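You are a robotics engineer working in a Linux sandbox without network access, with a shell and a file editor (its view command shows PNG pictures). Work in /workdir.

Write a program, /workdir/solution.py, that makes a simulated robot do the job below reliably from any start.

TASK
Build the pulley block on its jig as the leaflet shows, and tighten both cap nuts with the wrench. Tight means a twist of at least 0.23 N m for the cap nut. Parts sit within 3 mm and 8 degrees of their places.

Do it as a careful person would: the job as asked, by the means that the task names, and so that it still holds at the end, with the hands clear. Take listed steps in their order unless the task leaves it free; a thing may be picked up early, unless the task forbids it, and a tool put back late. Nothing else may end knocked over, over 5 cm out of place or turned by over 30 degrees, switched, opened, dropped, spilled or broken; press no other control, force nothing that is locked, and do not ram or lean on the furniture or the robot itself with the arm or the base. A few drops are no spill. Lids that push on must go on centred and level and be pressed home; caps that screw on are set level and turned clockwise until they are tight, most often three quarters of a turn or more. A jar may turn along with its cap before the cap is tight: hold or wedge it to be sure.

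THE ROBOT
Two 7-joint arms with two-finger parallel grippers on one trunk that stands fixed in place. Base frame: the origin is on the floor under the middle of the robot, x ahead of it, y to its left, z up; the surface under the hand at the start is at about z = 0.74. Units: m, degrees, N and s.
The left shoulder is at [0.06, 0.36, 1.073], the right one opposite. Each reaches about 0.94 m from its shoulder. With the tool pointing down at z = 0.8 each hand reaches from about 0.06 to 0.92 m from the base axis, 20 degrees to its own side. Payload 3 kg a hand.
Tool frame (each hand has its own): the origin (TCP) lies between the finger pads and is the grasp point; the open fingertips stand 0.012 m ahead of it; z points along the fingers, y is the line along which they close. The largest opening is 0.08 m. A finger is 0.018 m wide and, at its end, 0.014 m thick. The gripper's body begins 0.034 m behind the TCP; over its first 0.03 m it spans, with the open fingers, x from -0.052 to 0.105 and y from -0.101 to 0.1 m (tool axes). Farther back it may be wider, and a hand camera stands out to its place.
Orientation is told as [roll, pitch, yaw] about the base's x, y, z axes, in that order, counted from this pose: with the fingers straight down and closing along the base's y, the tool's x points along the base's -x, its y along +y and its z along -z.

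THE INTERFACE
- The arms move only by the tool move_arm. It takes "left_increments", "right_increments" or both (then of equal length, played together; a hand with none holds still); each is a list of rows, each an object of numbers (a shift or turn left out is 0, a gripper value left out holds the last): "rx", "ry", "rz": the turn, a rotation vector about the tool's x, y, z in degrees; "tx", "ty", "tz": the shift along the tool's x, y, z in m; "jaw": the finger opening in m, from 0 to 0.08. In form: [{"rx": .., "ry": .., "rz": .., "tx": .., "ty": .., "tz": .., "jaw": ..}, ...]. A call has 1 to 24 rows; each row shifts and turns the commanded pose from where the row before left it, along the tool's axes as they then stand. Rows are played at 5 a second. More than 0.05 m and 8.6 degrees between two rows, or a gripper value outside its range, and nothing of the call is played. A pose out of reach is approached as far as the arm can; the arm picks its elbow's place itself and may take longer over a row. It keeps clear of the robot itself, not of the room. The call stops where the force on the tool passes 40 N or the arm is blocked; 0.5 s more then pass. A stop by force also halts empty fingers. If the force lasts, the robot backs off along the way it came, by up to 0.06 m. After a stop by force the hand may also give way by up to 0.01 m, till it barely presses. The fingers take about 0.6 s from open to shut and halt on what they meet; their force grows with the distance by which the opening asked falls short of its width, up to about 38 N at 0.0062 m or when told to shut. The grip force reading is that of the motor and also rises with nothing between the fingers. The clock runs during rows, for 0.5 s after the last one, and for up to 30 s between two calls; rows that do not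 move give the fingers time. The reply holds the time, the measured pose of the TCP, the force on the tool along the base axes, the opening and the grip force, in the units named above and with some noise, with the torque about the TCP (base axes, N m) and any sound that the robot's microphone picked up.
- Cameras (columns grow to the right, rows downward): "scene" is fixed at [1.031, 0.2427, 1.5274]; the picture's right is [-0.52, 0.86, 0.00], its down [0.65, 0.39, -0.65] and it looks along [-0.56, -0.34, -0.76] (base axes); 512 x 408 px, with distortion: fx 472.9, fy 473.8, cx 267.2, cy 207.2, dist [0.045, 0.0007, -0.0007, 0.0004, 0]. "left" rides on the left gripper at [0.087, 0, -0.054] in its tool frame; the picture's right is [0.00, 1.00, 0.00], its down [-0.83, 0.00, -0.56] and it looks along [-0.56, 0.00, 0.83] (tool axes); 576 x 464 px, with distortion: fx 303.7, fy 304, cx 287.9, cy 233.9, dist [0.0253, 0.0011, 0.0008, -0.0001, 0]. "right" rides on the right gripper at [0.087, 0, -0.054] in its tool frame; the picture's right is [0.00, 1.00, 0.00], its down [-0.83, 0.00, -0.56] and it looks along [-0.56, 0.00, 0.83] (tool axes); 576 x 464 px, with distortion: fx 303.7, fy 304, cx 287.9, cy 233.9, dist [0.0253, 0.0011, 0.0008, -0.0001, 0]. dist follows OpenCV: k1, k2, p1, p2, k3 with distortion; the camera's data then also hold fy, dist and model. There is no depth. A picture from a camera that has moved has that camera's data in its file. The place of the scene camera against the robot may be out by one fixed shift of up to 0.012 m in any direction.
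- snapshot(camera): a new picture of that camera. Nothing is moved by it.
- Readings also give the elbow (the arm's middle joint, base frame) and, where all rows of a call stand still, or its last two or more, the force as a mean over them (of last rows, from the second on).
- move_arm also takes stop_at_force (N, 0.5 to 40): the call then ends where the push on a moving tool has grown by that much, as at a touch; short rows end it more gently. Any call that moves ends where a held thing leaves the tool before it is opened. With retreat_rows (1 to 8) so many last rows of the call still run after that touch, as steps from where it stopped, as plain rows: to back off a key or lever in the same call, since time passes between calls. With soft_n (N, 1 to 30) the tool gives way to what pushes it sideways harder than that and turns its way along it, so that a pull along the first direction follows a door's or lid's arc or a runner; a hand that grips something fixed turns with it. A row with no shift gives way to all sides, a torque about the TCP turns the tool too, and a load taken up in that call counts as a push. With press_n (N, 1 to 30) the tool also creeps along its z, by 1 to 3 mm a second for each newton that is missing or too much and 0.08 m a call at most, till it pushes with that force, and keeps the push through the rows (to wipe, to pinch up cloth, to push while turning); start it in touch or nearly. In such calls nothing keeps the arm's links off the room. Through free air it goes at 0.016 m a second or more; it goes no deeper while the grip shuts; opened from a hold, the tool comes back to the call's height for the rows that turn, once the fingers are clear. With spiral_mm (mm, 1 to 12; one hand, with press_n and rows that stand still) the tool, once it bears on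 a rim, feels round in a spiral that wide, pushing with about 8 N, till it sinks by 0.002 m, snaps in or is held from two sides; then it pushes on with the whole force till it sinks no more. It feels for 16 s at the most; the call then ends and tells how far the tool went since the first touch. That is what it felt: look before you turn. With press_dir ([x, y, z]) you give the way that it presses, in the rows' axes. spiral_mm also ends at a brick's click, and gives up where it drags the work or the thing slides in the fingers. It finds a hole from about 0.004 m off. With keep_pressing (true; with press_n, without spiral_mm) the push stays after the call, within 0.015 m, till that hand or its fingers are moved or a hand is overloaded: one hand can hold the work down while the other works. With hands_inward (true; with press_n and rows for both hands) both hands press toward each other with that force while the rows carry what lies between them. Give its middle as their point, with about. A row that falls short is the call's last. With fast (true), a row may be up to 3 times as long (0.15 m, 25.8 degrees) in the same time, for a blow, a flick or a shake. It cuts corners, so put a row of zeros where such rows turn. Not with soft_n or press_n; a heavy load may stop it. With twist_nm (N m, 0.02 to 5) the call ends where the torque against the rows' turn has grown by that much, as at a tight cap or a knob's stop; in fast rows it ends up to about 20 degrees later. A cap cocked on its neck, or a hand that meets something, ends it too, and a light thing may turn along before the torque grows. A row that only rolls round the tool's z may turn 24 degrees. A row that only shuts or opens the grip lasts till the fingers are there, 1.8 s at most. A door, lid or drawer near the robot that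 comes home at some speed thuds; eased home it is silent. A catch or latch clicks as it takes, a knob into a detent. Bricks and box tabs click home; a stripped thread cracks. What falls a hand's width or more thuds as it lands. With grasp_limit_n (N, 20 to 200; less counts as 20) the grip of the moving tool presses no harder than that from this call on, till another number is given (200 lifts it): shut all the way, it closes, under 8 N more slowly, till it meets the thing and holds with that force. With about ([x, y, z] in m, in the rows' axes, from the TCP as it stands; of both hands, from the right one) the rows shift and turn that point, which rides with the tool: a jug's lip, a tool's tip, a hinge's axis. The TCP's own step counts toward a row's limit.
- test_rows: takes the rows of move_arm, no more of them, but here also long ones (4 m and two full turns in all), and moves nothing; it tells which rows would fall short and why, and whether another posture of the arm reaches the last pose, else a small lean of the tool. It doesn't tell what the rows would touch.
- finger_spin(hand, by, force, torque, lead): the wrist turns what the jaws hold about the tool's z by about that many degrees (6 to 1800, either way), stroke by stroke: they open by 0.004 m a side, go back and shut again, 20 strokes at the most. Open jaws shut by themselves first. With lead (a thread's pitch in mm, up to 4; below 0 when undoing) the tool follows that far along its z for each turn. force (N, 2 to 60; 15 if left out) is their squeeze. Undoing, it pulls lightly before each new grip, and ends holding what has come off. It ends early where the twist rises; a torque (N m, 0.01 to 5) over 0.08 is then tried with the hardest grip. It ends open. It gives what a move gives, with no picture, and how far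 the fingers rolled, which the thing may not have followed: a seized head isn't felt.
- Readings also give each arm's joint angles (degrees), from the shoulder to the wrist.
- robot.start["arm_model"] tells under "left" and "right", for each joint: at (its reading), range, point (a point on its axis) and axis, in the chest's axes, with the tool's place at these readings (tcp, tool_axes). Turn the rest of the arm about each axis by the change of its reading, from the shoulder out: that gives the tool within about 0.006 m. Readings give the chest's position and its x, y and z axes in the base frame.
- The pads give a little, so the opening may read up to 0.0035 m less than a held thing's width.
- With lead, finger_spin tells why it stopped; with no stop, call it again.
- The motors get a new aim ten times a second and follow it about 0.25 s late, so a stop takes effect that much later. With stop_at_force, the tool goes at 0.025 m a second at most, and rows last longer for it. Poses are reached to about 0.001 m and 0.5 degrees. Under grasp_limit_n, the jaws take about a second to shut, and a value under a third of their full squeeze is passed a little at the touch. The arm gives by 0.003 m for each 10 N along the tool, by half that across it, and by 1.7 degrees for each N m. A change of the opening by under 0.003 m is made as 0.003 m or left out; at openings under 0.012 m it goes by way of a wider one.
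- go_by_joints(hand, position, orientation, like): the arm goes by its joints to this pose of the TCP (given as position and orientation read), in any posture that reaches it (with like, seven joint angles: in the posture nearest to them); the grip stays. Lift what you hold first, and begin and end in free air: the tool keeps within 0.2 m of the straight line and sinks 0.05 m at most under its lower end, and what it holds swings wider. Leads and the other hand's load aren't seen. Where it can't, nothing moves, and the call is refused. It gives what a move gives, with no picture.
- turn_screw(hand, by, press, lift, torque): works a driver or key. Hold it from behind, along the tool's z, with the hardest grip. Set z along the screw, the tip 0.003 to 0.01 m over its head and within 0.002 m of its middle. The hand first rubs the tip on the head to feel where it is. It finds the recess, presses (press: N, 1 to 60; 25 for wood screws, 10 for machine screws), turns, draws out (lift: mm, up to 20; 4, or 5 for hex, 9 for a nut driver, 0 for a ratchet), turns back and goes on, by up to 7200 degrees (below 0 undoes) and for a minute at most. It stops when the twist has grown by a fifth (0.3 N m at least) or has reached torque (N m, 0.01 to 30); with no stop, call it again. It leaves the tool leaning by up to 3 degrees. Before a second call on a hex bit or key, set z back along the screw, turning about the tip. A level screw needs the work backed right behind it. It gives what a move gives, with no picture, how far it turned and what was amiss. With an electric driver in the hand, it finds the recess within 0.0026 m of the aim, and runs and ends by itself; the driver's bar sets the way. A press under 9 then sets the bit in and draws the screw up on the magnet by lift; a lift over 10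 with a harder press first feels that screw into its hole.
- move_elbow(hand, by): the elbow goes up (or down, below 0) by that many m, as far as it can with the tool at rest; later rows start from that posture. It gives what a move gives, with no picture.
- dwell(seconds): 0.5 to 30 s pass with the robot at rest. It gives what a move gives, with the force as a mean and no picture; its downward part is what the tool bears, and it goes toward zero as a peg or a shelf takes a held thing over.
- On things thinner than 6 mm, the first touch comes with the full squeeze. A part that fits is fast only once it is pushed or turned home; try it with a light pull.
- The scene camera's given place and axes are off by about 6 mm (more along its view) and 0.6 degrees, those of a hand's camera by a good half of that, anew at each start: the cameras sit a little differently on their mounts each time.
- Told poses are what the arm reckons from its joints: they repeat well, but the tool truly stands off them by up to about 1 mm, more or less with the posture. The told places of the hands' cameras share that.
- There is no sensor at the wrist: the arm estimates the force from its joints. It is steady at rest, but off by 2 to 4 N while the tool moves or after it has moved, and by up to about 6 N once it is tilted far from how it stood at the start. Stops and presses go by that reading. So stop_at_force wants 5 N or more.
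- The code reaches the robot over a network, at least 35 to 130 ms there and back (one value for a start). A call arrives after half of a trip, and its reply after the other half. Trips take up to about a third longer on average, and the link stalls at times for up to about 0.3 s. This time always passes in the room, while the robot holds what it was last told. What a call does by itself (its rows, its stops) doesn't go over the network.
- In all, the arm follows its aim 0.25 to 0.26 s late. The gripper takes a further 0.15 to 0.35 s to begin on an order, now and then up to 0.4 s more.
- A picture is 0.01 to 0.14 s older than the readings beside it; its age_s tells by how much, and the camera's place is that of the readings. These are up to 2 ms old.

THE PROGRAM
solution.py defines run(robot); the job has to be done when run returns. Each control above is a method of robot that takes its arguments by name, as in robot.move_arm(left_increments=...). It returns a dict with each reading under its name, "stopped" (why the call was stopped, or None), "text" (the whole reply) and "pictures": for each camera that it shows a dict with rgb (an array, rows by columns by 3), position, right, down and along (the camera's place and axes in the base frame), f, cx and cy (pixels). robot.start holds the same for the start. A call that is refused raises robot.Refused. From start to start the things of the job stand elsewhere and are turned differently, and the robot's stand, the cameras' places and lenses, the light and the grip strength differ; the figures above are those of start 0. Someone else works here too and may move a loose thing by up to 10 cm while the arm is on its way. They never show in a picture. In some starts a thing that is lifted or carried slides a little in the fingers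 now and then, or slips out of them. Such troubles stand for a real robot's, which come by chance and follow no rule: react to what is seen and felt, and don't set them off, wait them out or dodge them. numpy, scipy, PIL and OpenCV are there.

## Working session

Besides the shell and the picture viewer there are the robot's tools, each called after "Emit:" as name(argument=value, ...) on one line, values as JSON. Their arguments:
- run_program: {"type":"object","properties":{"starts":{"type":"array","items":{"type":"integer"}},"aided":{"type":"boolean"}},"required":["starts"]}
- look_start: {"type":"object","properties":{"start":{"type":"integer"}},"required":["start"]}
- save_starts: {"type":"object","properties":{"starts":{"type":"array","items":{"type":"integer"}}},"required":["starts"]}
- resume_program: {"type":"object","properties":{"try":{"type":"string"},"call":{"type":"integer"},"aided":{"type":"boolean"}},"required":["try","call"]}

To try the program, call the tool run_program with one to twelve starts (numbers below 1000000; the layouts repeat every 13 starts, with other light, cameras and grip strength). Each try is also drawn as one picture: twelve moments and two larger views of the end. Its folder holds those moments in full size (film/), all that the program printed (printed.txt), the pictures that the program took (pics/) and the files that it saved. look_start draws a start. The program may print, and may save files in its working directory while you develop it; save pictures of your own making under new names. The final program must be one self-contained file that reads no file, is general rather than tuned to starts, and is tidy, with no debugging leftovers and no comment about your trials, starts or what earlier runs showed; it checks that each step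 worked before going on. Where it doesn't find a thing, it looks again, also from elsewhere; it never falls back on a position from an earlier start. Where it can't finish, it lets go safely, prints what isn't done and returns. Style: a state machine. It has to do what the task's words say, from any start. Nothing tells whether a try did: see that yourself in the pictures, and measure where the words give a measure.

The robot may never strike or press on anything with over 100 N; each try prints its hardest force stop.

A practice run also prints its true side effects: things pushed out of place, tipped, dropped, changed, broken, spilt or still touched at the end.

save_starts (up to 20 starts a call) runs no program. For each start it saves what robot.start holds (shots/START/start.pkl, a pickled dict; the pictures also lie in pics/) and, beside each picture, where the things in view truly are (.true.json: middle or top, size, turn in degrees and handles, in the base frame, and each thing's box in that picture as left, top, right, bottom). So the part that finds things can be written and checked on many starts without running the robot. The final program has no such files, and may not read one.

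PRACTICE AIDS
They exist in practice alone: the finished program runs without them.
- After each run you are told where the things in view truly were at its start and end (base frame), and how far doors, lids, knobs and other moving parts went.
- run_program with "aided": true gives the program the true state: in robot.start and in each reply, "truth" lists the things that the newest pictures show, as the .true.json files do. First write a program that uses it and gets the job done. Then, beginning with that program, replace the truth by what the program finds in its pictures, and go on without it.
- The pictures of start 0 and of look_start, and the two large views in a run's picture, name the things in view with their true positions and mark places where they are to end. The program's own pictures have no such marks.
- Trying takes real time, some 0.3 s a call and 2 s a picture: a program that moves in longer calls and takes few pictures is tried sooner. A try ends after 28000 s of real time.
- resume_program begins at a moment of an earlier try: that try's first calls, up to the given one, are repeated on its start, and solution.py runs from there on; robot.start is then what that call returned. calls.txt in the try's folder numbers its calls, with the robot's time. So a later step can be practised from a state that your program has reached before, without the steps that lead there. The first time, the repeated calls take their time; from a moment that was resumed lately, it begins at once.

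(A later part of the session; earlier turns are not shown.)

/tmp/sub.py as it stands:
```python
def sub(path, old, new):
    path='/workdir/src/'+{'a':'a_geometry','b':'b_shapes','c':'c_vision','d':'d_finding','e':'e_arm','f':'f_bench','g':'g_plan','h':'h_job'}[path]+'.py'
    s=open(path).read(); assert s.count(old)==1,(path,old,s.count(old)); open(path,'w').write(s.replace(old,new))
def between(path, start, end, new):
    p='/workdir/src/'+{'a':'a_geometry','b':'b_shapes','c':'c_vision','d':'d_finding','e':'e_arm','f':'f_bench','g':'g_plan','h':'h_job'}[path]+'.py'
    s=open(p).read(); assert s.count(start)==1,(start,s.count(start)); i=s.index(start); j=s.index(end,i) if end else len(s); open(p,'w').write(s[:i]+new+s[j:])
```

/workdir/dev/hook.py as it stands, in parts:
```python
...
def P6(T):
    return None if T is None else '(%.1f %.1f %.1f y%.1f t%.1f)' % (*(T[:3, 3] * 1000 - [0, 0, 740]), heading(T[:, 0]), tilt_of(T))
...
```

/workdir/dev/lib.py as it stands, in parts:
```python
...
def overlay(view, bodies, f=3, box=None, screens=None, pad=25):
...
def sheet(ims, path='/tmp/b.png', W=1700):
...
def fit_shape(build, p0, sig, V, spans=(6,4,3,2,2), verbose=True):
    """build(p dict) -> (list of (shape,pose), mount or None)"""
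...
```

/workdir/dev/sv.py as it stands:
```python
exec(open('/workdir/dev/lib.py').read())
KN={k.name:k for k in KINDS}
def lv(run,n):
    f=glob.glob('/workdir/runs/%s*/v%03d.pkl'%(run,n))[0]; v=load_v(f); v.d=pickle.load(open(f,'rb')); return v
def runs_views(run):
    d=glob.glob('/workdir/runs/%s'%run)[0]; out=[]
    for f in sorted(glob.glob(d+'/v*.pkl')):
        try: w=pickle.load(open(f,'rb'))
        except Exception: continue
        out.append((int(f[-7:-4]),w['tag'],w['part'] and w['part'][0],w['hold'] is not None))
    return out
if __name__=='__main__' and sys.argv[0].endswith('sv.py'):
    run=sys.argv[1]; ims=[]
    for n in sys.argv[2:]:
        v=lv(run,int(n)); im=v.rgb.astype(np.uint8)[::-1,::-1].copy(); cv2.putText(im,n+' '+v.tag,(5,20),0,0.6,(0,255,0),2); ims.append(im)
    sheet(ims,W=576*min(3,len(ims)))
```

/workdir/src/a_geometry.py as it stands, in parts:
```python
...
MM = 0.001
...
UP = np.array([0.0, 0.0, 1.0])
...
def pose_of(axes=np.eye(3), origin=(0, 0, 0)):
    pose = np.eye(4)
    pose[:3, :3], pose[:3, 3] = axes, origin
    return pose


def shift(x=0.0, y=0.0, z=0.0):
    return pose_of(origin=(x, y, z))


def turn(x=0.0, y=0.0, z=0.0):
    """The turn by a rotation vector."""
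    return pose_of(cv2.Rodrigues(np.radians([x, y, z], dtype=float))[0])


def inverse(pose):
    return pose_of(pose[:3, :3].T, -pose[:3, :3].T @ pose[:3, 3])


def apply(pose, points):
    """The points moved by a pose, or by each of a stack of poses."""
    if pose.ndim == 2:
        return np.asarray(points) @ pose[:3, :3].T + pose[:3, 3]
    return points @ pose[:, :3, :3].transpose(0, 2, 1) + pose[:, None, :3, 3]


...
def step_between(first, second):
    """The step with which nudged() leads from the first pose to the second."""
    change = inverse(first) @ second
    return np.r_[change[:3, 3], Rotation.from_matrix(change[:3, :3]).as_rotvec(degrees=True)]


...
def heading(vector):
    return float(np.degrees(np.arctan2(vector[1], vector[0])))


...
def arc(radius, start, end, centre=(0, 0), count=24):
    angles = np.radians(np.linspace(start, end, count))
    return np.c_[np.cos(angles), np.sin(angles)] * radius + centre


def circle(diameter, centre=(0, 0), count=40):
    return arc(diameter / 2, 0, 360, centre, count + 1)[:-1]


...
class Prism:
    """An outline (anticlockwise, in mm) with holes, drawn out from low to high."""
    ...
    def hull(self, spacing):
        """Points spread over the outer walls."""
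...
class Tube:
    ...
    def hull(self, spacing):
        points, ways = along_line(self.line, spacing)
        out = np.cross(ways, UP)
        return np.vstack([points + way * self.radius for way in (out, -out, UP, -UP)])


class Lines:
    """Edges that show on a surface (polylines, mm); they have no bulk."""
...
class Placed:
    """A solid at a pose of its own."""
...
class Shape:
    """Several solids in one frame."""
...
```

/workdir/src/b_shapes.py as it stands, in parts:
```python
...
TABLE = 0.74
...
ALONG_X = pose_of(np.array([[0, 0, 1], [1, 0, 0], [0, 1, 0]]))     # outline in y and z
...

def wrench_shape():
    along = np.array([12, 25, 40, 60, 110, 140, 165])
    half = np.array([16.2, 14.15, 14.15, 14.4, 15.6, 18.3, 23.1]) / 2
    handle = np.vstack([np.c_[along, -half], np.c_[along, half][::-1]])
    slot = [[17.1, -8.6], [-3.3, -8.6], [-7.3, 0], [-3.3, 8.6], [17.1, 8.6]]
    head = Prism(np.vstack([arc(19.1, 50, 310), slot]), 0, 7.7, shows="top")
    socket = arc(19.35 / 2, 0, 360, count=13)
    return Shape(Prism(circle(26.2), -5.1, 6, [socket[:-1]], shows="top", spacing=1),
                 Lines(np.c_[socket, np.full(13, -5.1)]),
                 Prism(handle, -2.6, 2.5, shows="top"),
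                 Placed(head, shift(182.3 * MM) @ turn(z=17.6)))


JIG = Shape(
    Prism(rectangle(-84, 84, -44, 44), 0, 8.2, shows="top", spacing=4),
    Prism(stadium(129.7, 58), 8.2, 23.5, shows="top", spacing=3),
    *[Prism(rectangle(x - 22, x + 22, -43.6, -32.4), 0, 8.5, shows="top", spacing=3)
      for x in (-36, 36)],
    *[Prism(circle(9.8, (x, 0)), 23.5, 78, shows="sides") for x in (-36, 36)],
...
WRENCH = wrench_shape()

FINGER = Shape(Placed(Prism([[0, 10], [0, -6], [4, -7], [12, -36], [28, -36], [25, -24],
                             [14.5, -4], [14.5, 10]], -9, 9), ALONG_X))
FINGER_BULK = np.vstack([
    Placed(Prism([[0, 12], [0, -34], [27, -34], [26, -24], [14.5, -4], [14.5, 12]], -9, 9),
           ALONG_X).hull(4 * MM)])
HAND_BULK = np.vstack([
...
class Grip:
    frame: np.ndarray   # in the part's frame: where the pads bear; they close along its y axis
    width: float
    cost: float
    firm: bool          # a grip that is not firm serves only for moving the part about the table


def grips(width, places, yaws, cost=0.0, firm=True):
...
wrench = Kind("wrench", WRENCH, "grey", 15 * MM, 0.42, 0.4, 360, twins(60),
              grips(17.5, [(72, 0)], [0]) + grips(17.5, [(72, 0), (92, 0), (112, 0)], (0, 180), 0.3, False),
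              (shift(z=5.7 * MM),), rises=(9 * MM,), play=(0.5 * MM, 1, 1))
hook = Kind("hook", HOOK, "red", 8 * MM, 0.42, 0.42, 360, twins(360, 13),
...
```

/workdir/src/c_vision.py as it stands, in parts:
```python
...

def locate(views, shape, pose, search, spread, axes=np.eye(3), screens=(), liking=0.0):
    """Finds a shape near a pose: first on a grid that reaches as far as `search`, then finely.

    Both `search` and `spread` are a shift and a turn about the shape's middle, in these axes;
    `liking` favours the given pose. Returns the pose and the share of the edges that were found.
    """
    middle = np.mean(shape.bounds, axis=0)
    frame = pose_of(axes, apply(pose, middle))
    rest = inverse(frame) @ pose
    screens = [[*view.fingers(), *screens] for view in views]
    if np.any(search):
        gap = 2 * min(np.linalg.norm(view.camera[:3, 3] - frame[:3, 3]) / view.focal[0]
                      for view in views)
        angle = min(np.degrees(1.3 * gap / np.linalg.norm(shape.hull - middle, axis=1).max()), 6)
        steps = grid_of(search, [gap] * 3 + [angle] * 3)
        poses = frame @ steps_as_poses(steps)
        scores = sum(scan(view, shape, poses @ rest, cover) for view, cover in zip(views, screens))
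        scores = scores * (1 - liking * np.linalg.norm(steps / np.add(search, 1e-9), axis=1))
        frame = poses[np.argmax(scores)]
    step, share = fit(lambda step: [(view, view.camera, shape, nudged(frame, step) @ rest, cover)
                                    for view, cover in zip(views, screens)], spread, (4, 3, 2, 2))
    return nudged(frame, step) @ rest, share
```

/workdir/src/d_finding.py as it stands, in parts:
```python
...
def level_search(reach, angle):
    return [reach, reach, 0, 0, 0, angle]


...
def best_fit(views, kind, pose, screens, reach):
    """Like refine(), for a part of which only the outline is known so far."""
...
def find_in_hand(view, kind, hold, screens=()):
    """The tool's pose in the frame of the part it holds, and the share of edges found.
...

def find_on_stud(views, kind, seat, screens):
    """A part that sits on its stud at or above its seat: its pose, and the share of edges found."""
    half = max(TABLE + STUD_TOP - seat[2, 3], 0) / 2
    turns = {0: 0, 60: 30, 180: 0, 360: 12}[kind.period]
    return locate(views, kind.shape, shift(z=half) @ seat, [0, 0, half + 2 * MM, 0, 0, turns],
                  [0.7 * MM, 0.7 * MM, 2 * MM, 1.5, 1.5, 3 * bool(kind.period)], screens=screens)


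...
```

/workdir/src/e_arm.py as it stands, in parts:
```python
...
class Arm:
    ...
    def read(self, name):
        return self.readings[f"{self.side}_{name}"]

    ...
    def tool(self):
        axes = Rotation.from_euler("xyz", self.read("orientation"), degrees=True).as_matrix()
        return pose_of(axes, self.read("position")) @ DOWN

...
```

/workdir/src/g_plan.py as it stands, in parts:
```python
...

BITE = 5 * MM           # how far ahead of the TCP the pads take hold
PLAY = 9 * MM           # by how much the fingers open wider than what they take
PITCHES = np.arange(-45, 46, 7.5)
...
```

View /tmp/b.png

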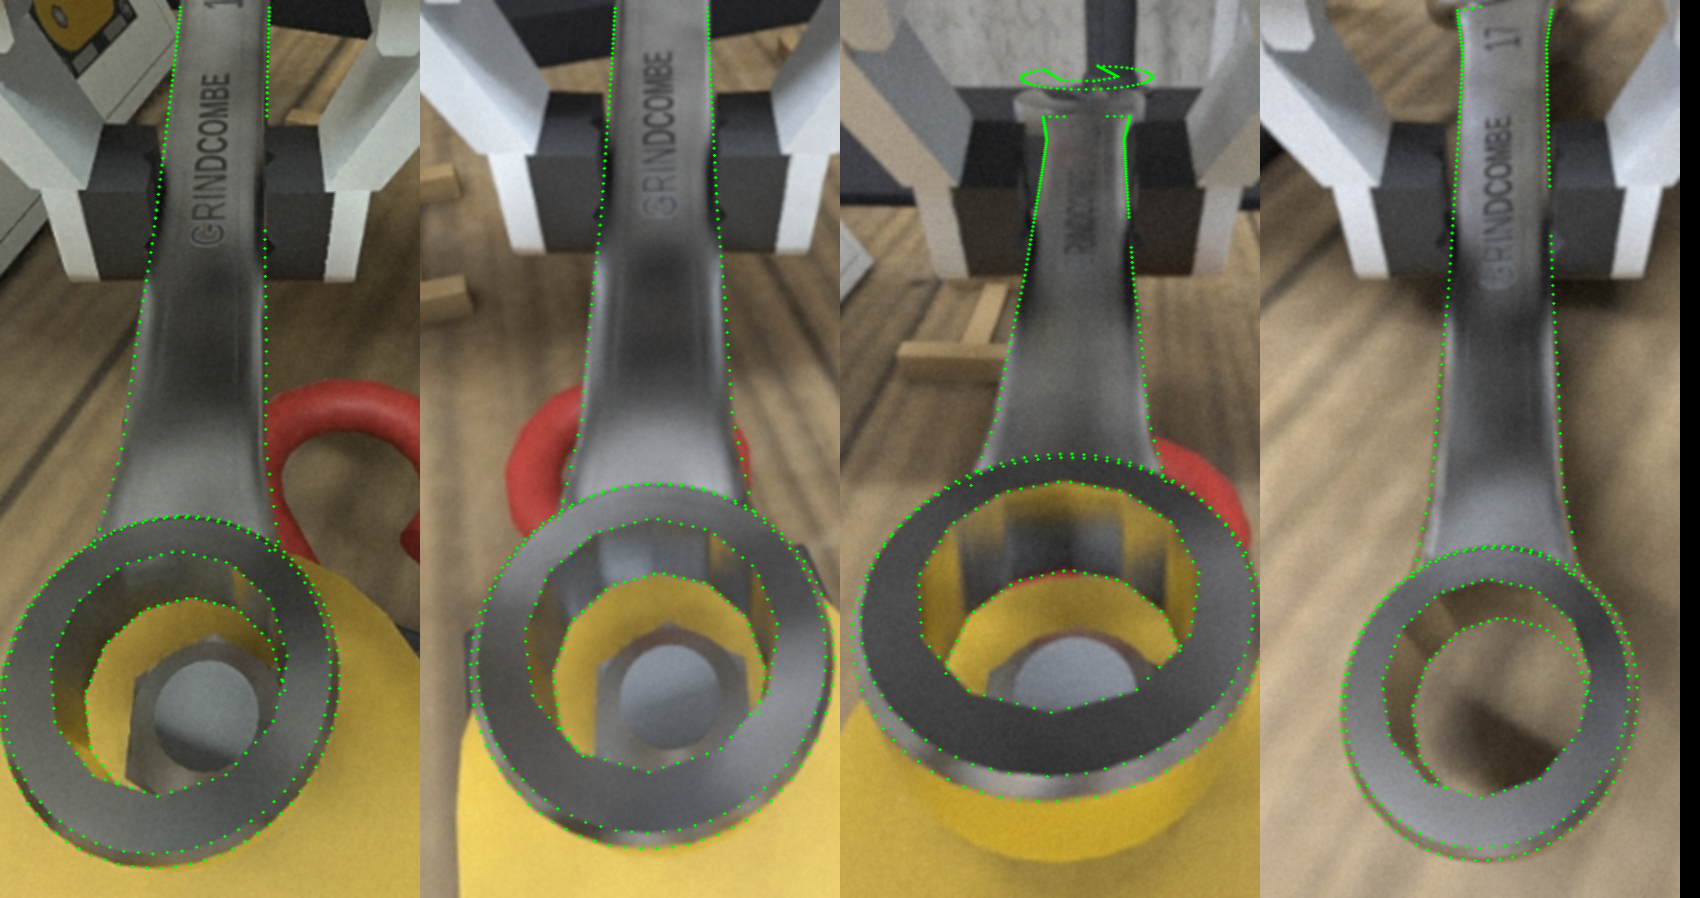

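```bash
cd /workdir; cat > /tmp/t0.py <<'E'
exec(open('/workdir/dev/st.py').read())
for run in ('023_start5','023_start8','021_start2','021_start12','023_start0'):
    R=runs_views(run); ns=[n for n,tag,p,h in R if tag=='inspect' and p=='wrench']; out=[]
    for k in list(range(0,len(ns),3))[:3]:
        V=[lv(run,n) for n in ns[k:k+3]]; d=V[0].d
        scr=[(JIG,d['jig'])]+[(KN[a].shape,p) for a,p in d['mounted']]
        p0=d['part'][1].copy(); p0=shift(*p0[:2,3],TABLE)@turn(z=heading(p0[:,0]))@wrench.rests[0]
        pose,sh=best_fit(V,wrench,p0,scr,9*MM)
        t=[t for t in V[-1].truth if 'wrench' in t['name']][0]
        print(run,P6(pose),round(sh,2),np.round((t['centre']-apply(pose,wrench.centre))*1e3),t['yaw'],t['tilt'])
E
python /tmp/t0.py; cat > /tmp/e.py <<'E'
exec(open('/tmp/sub.py').read())
between('b','def wrench_shape():','JIG = Shape(','''def wrench_shape():
    along = np.array([12, 25, 40, 60, 110, 140, 165])
    half = np.array([18.5, 16, 16.2, 16.2, 17.8, 19.3, 24.2]) / 2
    handle = np.vstack([np.c_[along, -half], np.c_[along, half][::-1]])
    slot = [[17.1, -8.6], [-3.3, -8.6], [-7.3, 0], [-3.3, 8.6], [17.1, 8.6]]
    head = Prism(np.vstack([arc(19.1, 50, 310), slot]), -3.5, 3.5, shows="top")
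    socket = arc(19.3 / 2, 0, 360, count=13)
    return Shape(Prism(circle(26.15), -5.1, 6, [socket[:-1]], shows="top", spacing=1),
                 Prism(circle(27.75), -4, 4.9, [circle(22)], shows="", spacing=1),
                 Lines(np.c_[socket, np.full(13, -5.1)], np.c_[arc(27.75 / 2, 45, 315), np.full(24, 4.9)]),
                 Prism(handle, -2.6, 1, shows="top"),
                 Placed(head, shift(182.3 * MM) @ turn(z=17.6)))


''')
sub('b','(shift(z=5.7 * MM),), rises=(9 * MM,), play=(0.5 * MM, 1, 1))','(shift(z=5.2 * MM),), rises=(13 * MM,), play=(1.5 * MM, 1, 2))')
E
python /tmp/e.py; echo; python /tmp/t0.py
```

```text
023_start5 (479.1 -188.7 14.3 y-179.9 t1.2) 0.65 [-0. -1.  1.] -180.0 2
023_start8 (477.5 -190.2 14.7 y179.4 t1.4) 0.62 [ 1. -1.  0.] -180.0 2
023_start8 (477.5 -190.2 14.7 y178.5 t1.2) 0.6 [ 1. -2. -1.] -180.0 2
023_start8 (477.6 -190.0 14.6 y179.3 t1.3) 0.61 [ 1. -1. -0.] -180.0 2
021_start2 (478.0 -90.7 13.9 y179.4 t1.0) 0.54 [ 1. -0.  1.] -180.0 2
021_start12 (428.1 -39.8 14.7 y-179.8 t1.0) 0.58 [ 1. -0.  0.] -180.0 2
021_start12 (620.4 185.2 6.2 y-150.5 t0.5) 0.53 [ 1. -1. -2.] -150.0 1
021_start12 (620.8 186.0 5.8 y-150.5 t0.6) 0.53 [ 2. -1. -2.] -150.0 1
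023_start0 (477.8 -189.5 13.6 y179.9 t1.1) 0.66 [ 1. -1.  2.] -180.0 2
023_start0 (719.7 -48.1 5.3 y150.0 t0.5) 0.59 [-0. -1. -1.] 151.0 1
023_start0 (721.1 -46.8 5.3 y150.9 t0.9) 0.61 [-0.  0. -0.] 151.0 1

023_start5 (478.9 -188.7 14.7 y-179.7 t1.0) 0.62 [-1. -1. -0.] -180.0 2
023_start8 (477.2 -190.3 15.3 y178.6 t1.9) 0.54 [ 1. -2. -3.] -180.0 2
023_start8 (477.5 -190.2 14.9 y179.0 t1.3) 0.6 [ 1. -1.  0.] -180.0 2
023_start8 (477.6 -190.1 14.8 y179.0 t1.7) 0.6 [ 1. -2.  0.] -180.0 2
021_start2 (477.9 -90.7 14.5 y179.4 t1.3) 0.5 [ 0. -0. -1.] -180.0 2
021_start12 (427.8 -39.9 15.3 y179.3 t0.6) 0.58 [ 0. -1. -1.] -180.0 2
021_start12 (620.4 185.3 8.8 y-150.8 t1.7) 0.54 [ 1. -2. -2.] -150.0 1
021_start12 (620.8 186.0 6.5 y-151.7 t0.9) 0.52 [ 2. -3. -1.] -150.0 1
023_start0 (477.5 -189.5 14.3 y178.7 t1.1) 0.59 [ 1. -3. -1.] -180.0 2
023_start0 (719.7 -47.9 5.9 y150.3 t1.2) 0.59 [-1. -0. -0.] 151.0 1
023_start0 (721.0 -46.9 5.4 y151.0 t0.8) 0.6 [-0.  1.  0.] 151.0 1
```

```bash
cd /workdir; cat > /tmp/t.py <<'E'
exec(open('/workdir/dev/st.py').read())
def make(p):
    along=np.array([12,25,40,60,110,140,165]); half=np.array([18.5,16,16.2,16.2,17.8,p['w5'],p['w6']])/2
    handle=np.vstack([np.c_[along,-half],np.c_[along,half][::-1]])
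    slot=[[p['tip'],-8.6],[p['sx'],-8.6],[p['sx2'],0],[p['sx'],8.6],[p['tip'],8.6]]
    head=Prism(np.vstack([arc(p['R'],50,310),slot]),-3.5,p['zt'],shows="top",spacing=2.003)
    socket=arc(19.3/2,0,360,count=13)
    return Shape(Prism(circle(26.15), -5.1, 6, [socket[:-1]], shows="top", spacing=1),
                 Prism(circle(27.75), -4, 4.9, [circle(22)], shows="", spacing=1),
                 Lines(np.c_[socket, np.full(13, -5.1)], np.c_[arc(27.75 / 2, 45, 315), np.full(24, 4.9)]),
        Prism(handle,-2.6,1,shows="top"),Placed(head,shift(p['cx']*MM,p['cy']*MM)@turn(z=p['a'])))
p=dict(w5=19.3,w6=24.2,tip=17.1,sx=-3.3,sx2=-7.3,R=19.1,zt=3.5,cx=182.3,cy=0,a=17.6)
sets=[]
for run in ('023_start5','023_start8','021_start2','021_start12','023_start0'):
    R=runs_views(run); ns=[n for n,tag,q,h in R if tag=='inspect' and q=='wrench']
    for k in list(range(0,len(ns),3))[:2]:
        V=[lv(run,n) for n in ns[k:k+3]]; p0=V[0].d['part'][1]; t=[t for t in V[-1].truth if 'wrench' in t['name']][0]
        up=t['centre'][2]>0.752
        sets.append([V,shift(*p0[:2,3],TABLE+(0.0145 if up else 0.0052))@turn(z=t['yaw'] if up else heading(p0[:,0]))@turn(y=-2 if up else 0.5),t,up])
for it in range(4):
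    S=make(p); out=[]
    for s in sets:
        s[1],sh=locate(s[0],S,s[1],level_search(2*MM,0) if it==0 else [0]*6,[2*MM,2*MM,1*MM,0.3,0.3,0.05 if s[3] else 0.3],turn(z=heading(s[1][:,0]))[:3,:3])
        for v in s[0]: v.pose=s[1]
        out.append(round(sh,2))
    print(out)
    p=fit_shape(lambda q:([(make(q),lambda v:v.pose)],None),p,{'*':1.0,'a':2},[v for s in sets for v in s[0]],spans=(3,2))
S=make(p)
for V,pose,t,up in sets:
    pose,sh=locate(V,S,pose,[0]*6,[3*MM,3*MM,1.5*MM,1,2,4],turn(z=heading(pose[:,0]))[:3,:3])
    print(P6(pose),round(sh,2),np.round((t['centre']-apply(pose,np.mean(S.bounds,0)))*1e3),t['yaw'],t['tilt'])
sheet([overlay(v,[(S,v.pose)],2.4,pad=8) for s in sets[1:4:2] for v in s[0]],W=1700)
E
python /tmp/t.py
```

```text
[0.6, 0.58, 0.56, 0.49, 0.53, 0.48, 0.58, 0.59]
{'w5': 17.36, 'w6': 24.99, 'tip': 16.79, 'sx': -3.31, 'sx2': -7.57, 'R': 19.13, 'zt': 2.31, 'cx': 182.49, 'cy': 0.4, 'a': 16.37} share 0.56 rms 0.34
[0.61, 0.6, 0.59, 0.51, 0.56, 0.49, 0.59, 0.6]
{'w5': 15.59, 'w6': 25.76, 'tip': 16.5, 'sx': -3.19, 'sx2': -7.33, 'R': 19.35, 'zt': 2.4, 'cx': 182.3, 'cy': 0.52, 'a': 15.95} share 0.58 rms 0.33
[0.61, 0.61, 0.6, 0.53, 0.58, 0.5, 0.61, 0.61]
{'w5': 14.95, 'w6': 25.6, 'tip': 16.69, 'sx': -3.0, 'sx2': -7.15, 'R': 19.42, 'zt': 2.44, 'cx': 182.2, 'cy': 0.57, 'a': 15.62} share 0.58 rms 0.32
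[0.62, 0.62, 0.61, 0.53, 0.58, 0.51, 0.61, 0.61]
{'w5': 14.88, 'w6': 24.92, 'tip': 16.83, 'sx': -2.98, 'sx2': -7.14, 'R': 19.43, 'zt': 2.49, 'cx': 182.19, 'cy': 0.63, 'a': 15.43} share 0.59 rms 0.32
(478.8 -188.6 14.9 y-179.8 t1.3) 0.62 [-0. -0. -1.] -180.0 2
(477.3 -190.2 15.1 y179.7 t1.6) 0.62 [ 1.  0. -1.] -180.0 2
(477.4 -190.2 15.0 y179.7 t1.5) 0.62 [ 1.  0. -1.] -180.0 2
(477.9 -90.7 14.4 y179.7 t0.9) 0.54 [ 0.  1. -1.] -180.0 2
(427.9 -39.8 15.2 y-180.0 t1.0) 0.59 [ 0.  1. -0.] -180.0 2
(620.4 185.3 6.4 y-149.9 t1.0) 0.51 [ 0.  0. -0.] -150.0 1
(477.5 -189.4 14.3 y179.9 t1.4) 0.61 [ 1. -0. -0.] -180.0 2
(719.6 -47.8 5.7 y150.3 t0.8) 0.61 [-0.  0. -1.] 151.0 1
```

View /tmp/b.png

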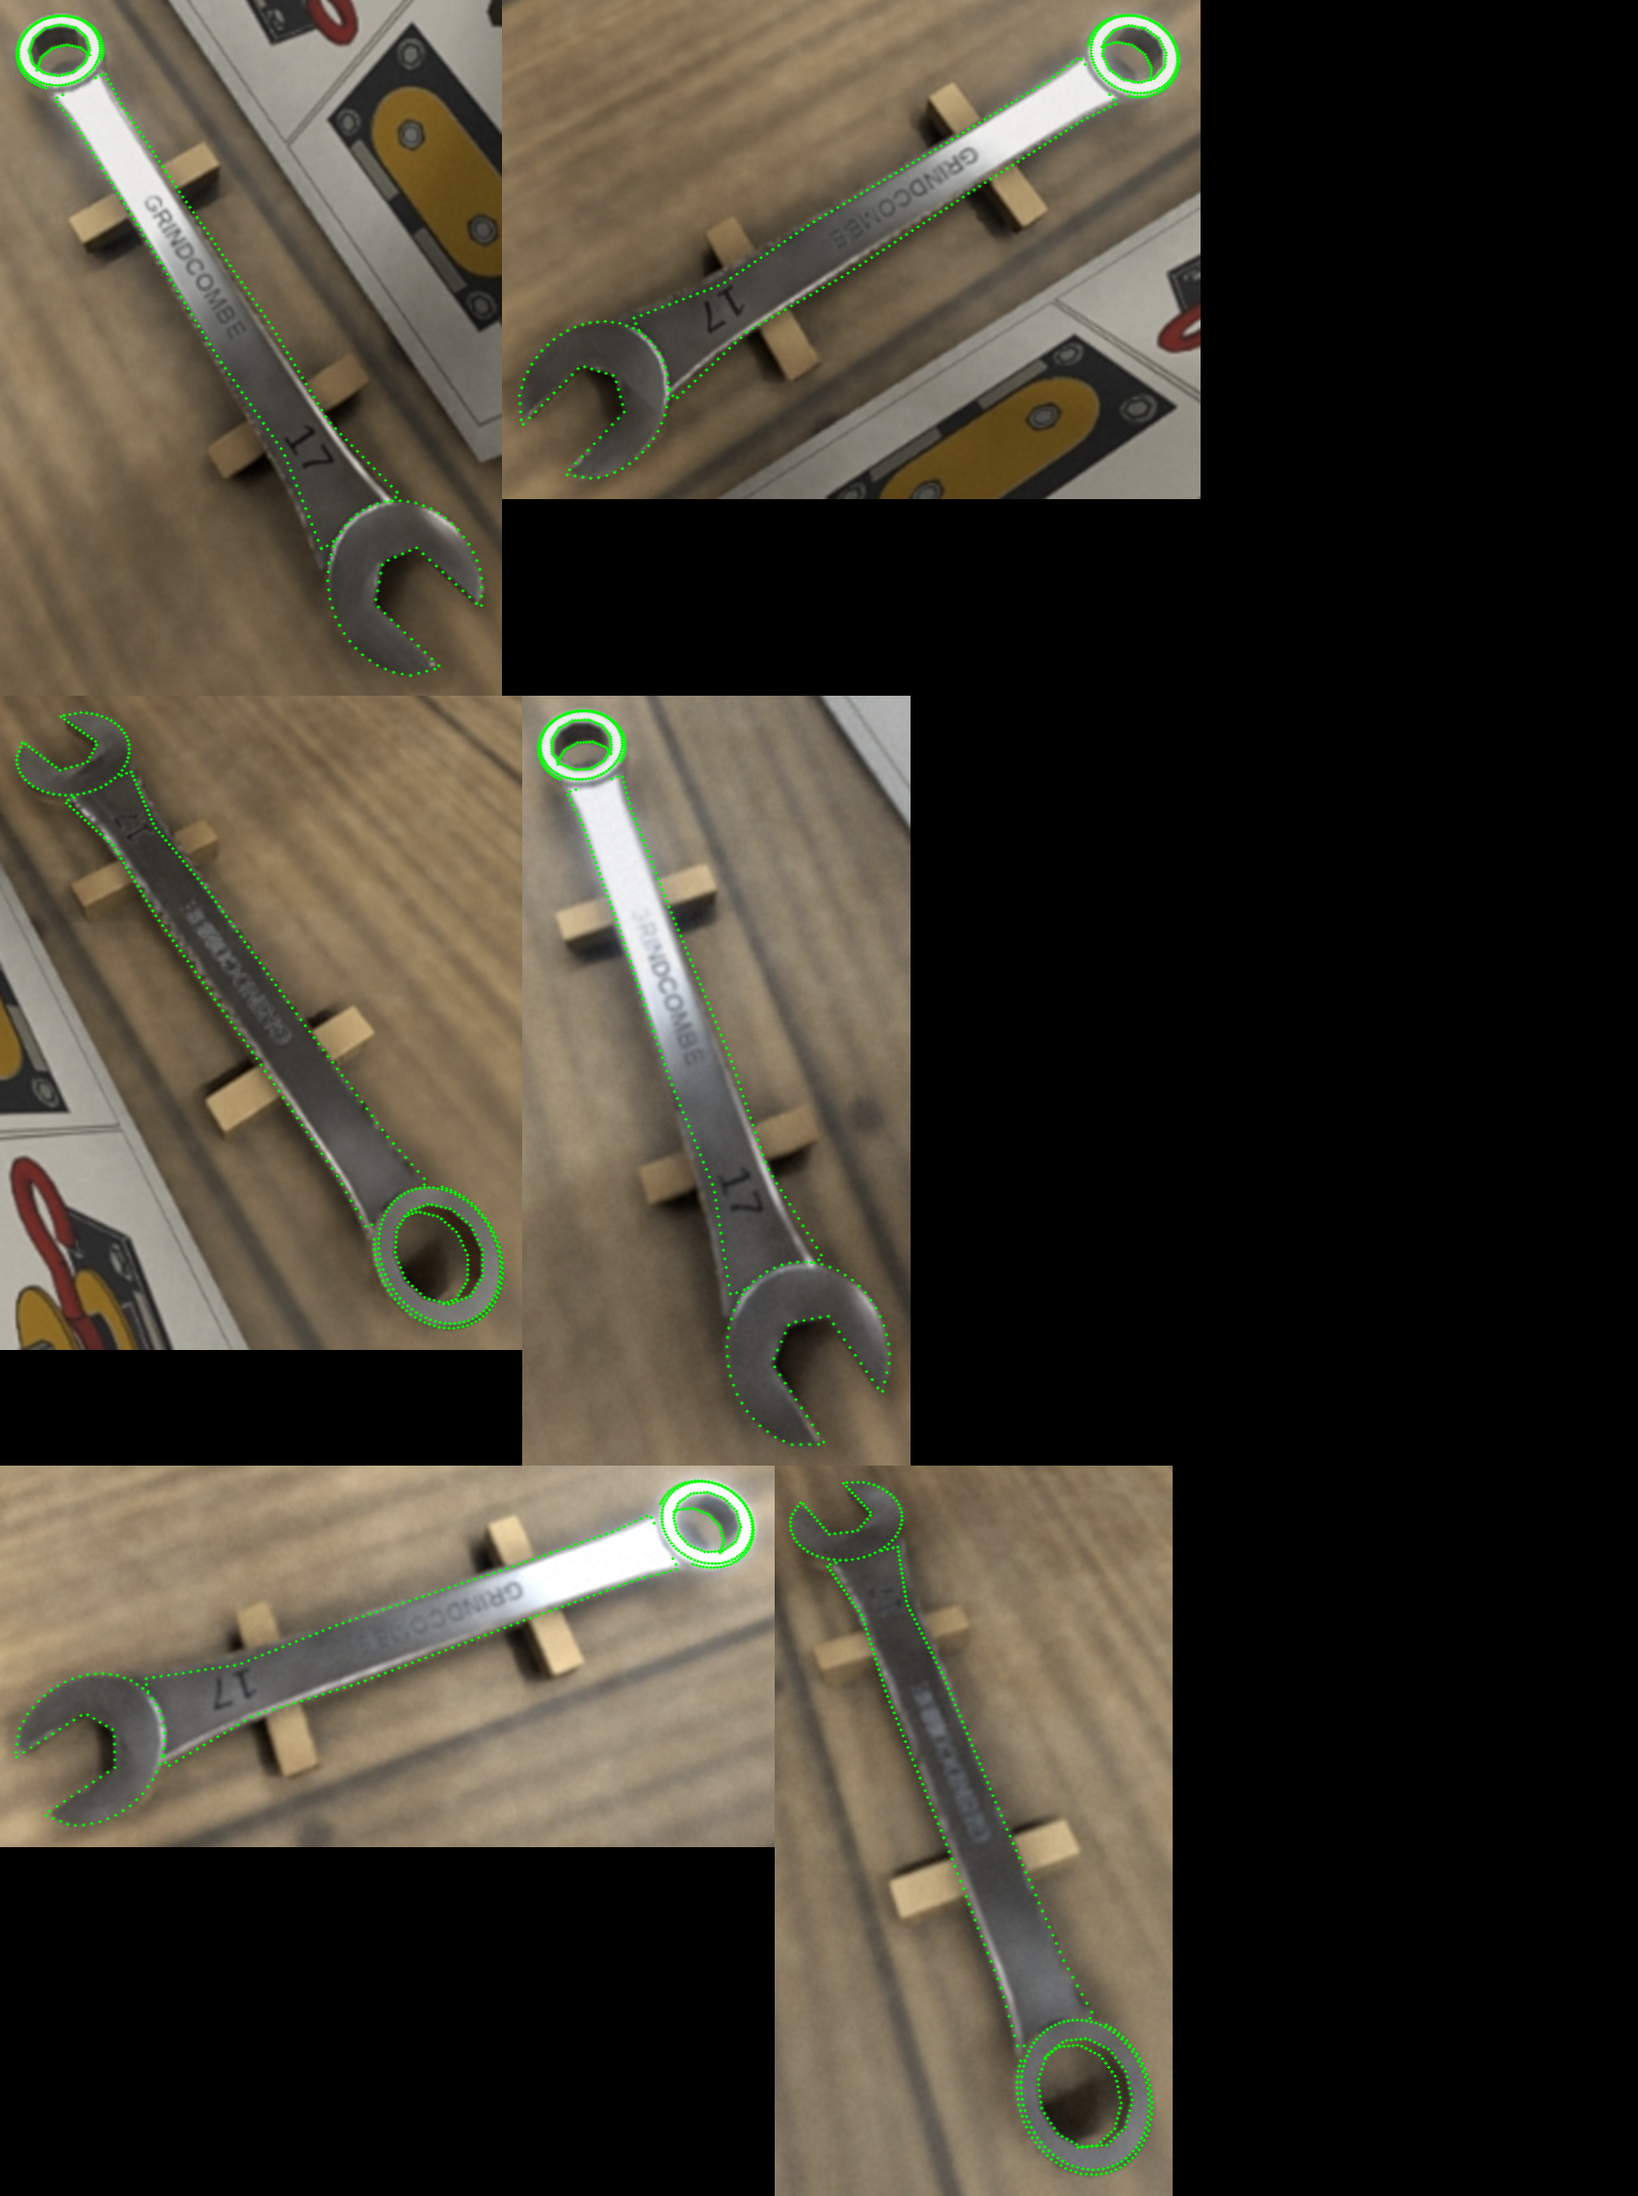

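```bash
cd /workdir; cp -r src /tmp/src_ctx7a; cat > /tmp/e.py <<'E'
exec(open('/tmp/sub.py').read())
between('b','def wrench_shape():','JIG = Shape(','''def wrench_shape():
    along = np.array([12, 25, 40, 60, 110, 140, 165])
    half = np.array([18.5, 16, 16.2, 16.2, 17.8, 20, 26]) / 2
    handle = np.vstack([np.c_[along, -half], np.c_[along, half][::-1]])
    slot = [[16.8, -8.6], [-3, -8.6], [-7.1, 0], [-3, 8.6], [16.8, 8.6]]
    head = Prism(np.vstack([arc(19.4, 50, 310), slot]), -3, 2.5, shows="top")
    socket = arc(9.65, 0, 360, count=13)
    return Shape(Prism(circle(26.15), -5.1, 6, [socket[:-1]], shows="top", spacing=1),
                 Lines(np.c_[socket, np.full(13, -5.1)], np.c_[arc(13.9, 45, 315), np.full(24, 4.9)]),
                 Prism(handle, -2.6, 1, shows="top"),
                 Placed(head, shift(182.2 * MM, 0.5 * MM) @ turn(z=15.4)))


''')
sub('b','rises=(13 * MM,)','rises=(12 * MM,)')
sub('b','''    firm: bool          # a grip that is not firm serves only for moving the part about the table
''','''    firm: bool          # a grip that is not firm serves only for moving the part about the table
    give: float = 4 * MM    # by how much the fingers may shut beyond the width
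''')
# locate about a given point
sub('c','''def locate(views, shape, pose, search, spread, axes=np.eye(3), screens=(), liking=0.0):
    """Finds a shape near a pose: first on a grid that reaches as far as `search`, then finely.

    Both `search` and `spread` are a shift and a turn about the shape's middle, in these axes;
    `liking` favours the given pose. Returns the pose and the share of the edges that were found.
    """
    middle = np.mean(shape.bounds, axis=0)
    frame = pose_of(axes, apply(pose, middle))
''','''def locate(views, shape, pose, search, spread, axes=np.eye(3), screens=(), liking=0.0, pivot=None):
    """Finds a shape near a pose: first on a grid that reaches as far as `search`, then finely.

    Both `search` and `spread` are a shift and a turn in these axes, about the pivot or else the
    shape's middle; `liking` favours the given pose. Returns the pose and the share of edges found.
    """
    middle = np.mean(shape.bounds, axis=0)
    frame = pose_of(axes, apply(pose, middle) if pivot is None else pivot)
''')
sub('d','''def find_on_stud(''','''def find_pivoted(view, hold, screens):
    """Like find_in_hand(), for the wrench on a nut: there it can only pivot between the pads."""
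    expected = view.tool @ inverse(hold)
    pads = apply(expected, [apply(hold, BITE * UP)[0], 0, 0])
    pose, share = locate([view], WRENCH, expected, [0, 0, 0, 0, 10, 2],
                         [0.5 * MM, 0.3 * MM, 0.1 * MM, 1, 2, 1], view.tool[:3, :3], screens, 0.05, pads)
    return inverse(pose) @ view.tool, share


def find_on_stud(''')
sub('g','''BITE = 5 * MM           # how far ahead of the TCP the pads take hold
''','')
sub('b','''FINGER = Shape(''','''BITE = 5 * MM           # how far ahead of the TCP the pads take hold
FINGER = Shape(''')
sub('b','''FINGER_BULK = np.vstack([
    Placed(Prism([[0, 12], [0, -34], [27, -34], [26, -24], [14.5, -4], [14.5, 12]], -9, 9),
           ALONG_X).hull(4 * MM)])''','''FINGER_BULK = Placed(Prism([[0, 12], [0, -34], [27, -34], [26, -24], [14.5, -4], [14.5, 12]], -9, 9),
                     ALONG_X).hull(4 * MM)''')
E
python /tmp/e.py; cat > /tmp/t.py <<'E'
exec(open('/workdir/dev/st.py').read())
for run,n0,ns in (('023_start5',179,range(181,190)),('021_start2',123,range(125,131)),('021_start12',139,list(range(141,147))+list(range(148,155)))):
    v=lv(run,n0); hold=find_in_hand(v,wrench,v.d['hold'])[0]; v=lv(run,n0+1); hold=find_in_hand(v,wrench,hold)[0]
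    for n in ns:
        v=lv(run,n); d=v.d; scr=[(JIG,d['jig'])]+[(KN[k].shape,p) for k,p in d['mounted']]
        h,sh=find_pivoted(v,hold,scr); pose=v.tool@inverse(h); t=[t for t in v.truth if 'wrench' in t['name']][0]
        print(n,round(sh,2),np.round(step_between(inverse(hold),inverse(h))*[1e3,1e3,1e3,1,1,1],1),P6(pose),np.round((t['centre']-apply(pose,wrench.centre))*1e3),t['yaw'],t['tilt'])
E
python /tmp/t.py
```

```text
181 0.62 [ 0.  -0.3  2.5  0.6  2.   0.2] (604.2 -128.7 83.6 y-156.7 t1.8) [-0. -1. -0.] -156.0 2
182 0.61 [ 0.  -0.1  3.5  0.4  2.8  0.2] (604.5 -128.5 75.2 y-156.2 t2.2) [ 0. -1. -0.] -156.0 2
183 0.65 [-0.2 -1.8  1.9 -0.9  1.5  1.5] (604.7 -128.6 74.8 y167.1 t1.1) [-0. -2. -0.] 167.0 0
184 0.63 [-0.5 -0.3 -1.8 -0.1 -1.5  0.2] (604.6 -128.4 75.3 y169.0 t2.0) [-0. -2. -1.] 169.0 1
185 0.62 [-0.5 -0.6 -4.5 -0.9 -3.5  0.5] (604.7 -128.5 78.9 y168.4 t2.0) [-1. -1. -1.] 169.0 1
186 0.46 [-0.2 -1.1 -4.7  0.1 -3.7  0.9] (604.5 -128.5 80.1 y167.7 t2.9) [ 0. -2. -1.] 168.0 1
187 0.44 [-0.3 -1.8 -4.6 -0.  -3.6  1.4] (604.3 -128.5 80.2 y167.3 t2.8) [ 0. -2. -2.] 168.0 1
188 0.44 [-0.4 -2.1 -4.9 -0.7 -3.9  1.6] (604.0 -128.7 80.1 y167.0 t2.4) [ 0. -2. -2.] 167.0 1
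189 0.31 [  0.8  -2.9 -11.9   0.3  -9.4   2.3] (603.5 -128.4 80.8 y168.0 t8.1) [ 0. -1. -3.] 168.0 6
125 0.64 [ 0.1 -0.2  1.1  0.2  0.9  0.1] (603.9 -30.4 82.6 y-164.5 t0.7) [ 0. -1.  0.] -164.0 1
126 0.62 [ 0.1 -0.1  1.3  0.   1.   0.1] (603.8 -30.4 72.8 y-164.8 t0.5) [ 1. -0.  0.] -164.0 1
127 0.62 [ 0.  -1.2  0.9 -0.5  0.7  1.1] (604.1 -30.4 73.1 y164.2 t0.1) [ 0. -1.  0.] 165.0 0
128 0.64 [-0.1 -0.2  0.7 -0.1  0.6  0.2] (603.5 -30.2 80.5 y166.2 t1.1) [ 1. -1. -1.] 167.0 1
129 0.65 [-0.1 -0.7  0.7 -0.4  0.5  0.6] (603.5 -30.8 87.3 y165.8 t1.1) [ 1. -1. -1.] 167.0 1
130 0.64 [-0.1 -0.7  0.8 -0.3  0.6  0.5] (603.8 -30.8 99.6 y165.7 t1.1) [ 0. -1. -1.] 166.0 1
141 0.55 [ 0.  -0.3  1.8 -0.1  1.5  0.2] (554.2 20.7 82.8 y-177.0 t0.9) [ 0. -1. -1.] -177.0 1
142 0.56 [-0.  -0.4  2.1 -0.   1.8  0.4] (554.0 20.3 73.0 y-176.7 t0.4) [ 1. -0. -1.] -176.0 1
143 0.54 [-0.  -1.3  1.4 -0.6  1.1  1.1] (554.4 20.6 72.5 y154.9 t0.5) [-0. -1. -1.] 155.0 0
144 0.55 [-0.1 -0.4  1.2 -0.6  1.   0.3] (553.9 20.6 79.7 y157.2 t0.4) [-0. -1. -1.] 158.0 1
145 0.55 [-0.1 -0.5  1.3 -0.5  1.1  0.4] (553.6 20.2 87.1 y156.5 t0.3) [-0. -1. -1.] 157.0 1
146 0.55 [-0.1 -0.5  1.3 -0.4  1.1  0.4] (553.1 19.5 98.8 y156.4 t0.4) [ 0. -1. -1.] 157.0 1
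148 0.58 [-0.1 -0.3  2.  -0.4  1.7  0.2] (626.3 19.7 82.2 y0.3 t0.2) [-0.  0. -1.] 1.0 1
149 0.57 [-0.2 -0.4  2.4 -0.4  2.   0.4] (626.1 19.6 73.4 y0.2 t0.7) [ 0.  1. -1.] 1.0 1
150 0.55 [-0.4 -2.6  1.7 -0.4  1.5  2. ] (625.8 19.7 73.2 y-38.9 t0.2) [-0.  1. -1.] -38.0 0
151 0.59 [-0.4 -0.7  1.4 -0.   1.3  0.6] (625.9 19.4 78.6 y-38.2 t0.6) [ 0.  1. -1.] -38.0 0
152 0.5 [-0.5 -1.4 -0.   0.   0.2  1.1] (626.0 19.7 85.5 y-38.6 t1.5) [-1.  0. -1.] -38.0 1
153 0.52 [-0.5 -1.   0.2  0.2  0.4  0.8] (627.7 21.8 92.3 y-40.1 t0.9) [ 0.  0. -1.] -40.0 0
154 0.52 [-0.5 -1.   0.2  0.3  0.4  0.5] (627.7 21.4 104.0 y-40.3 t0.9) [ 1.  1. -1.] -40.0 0
```

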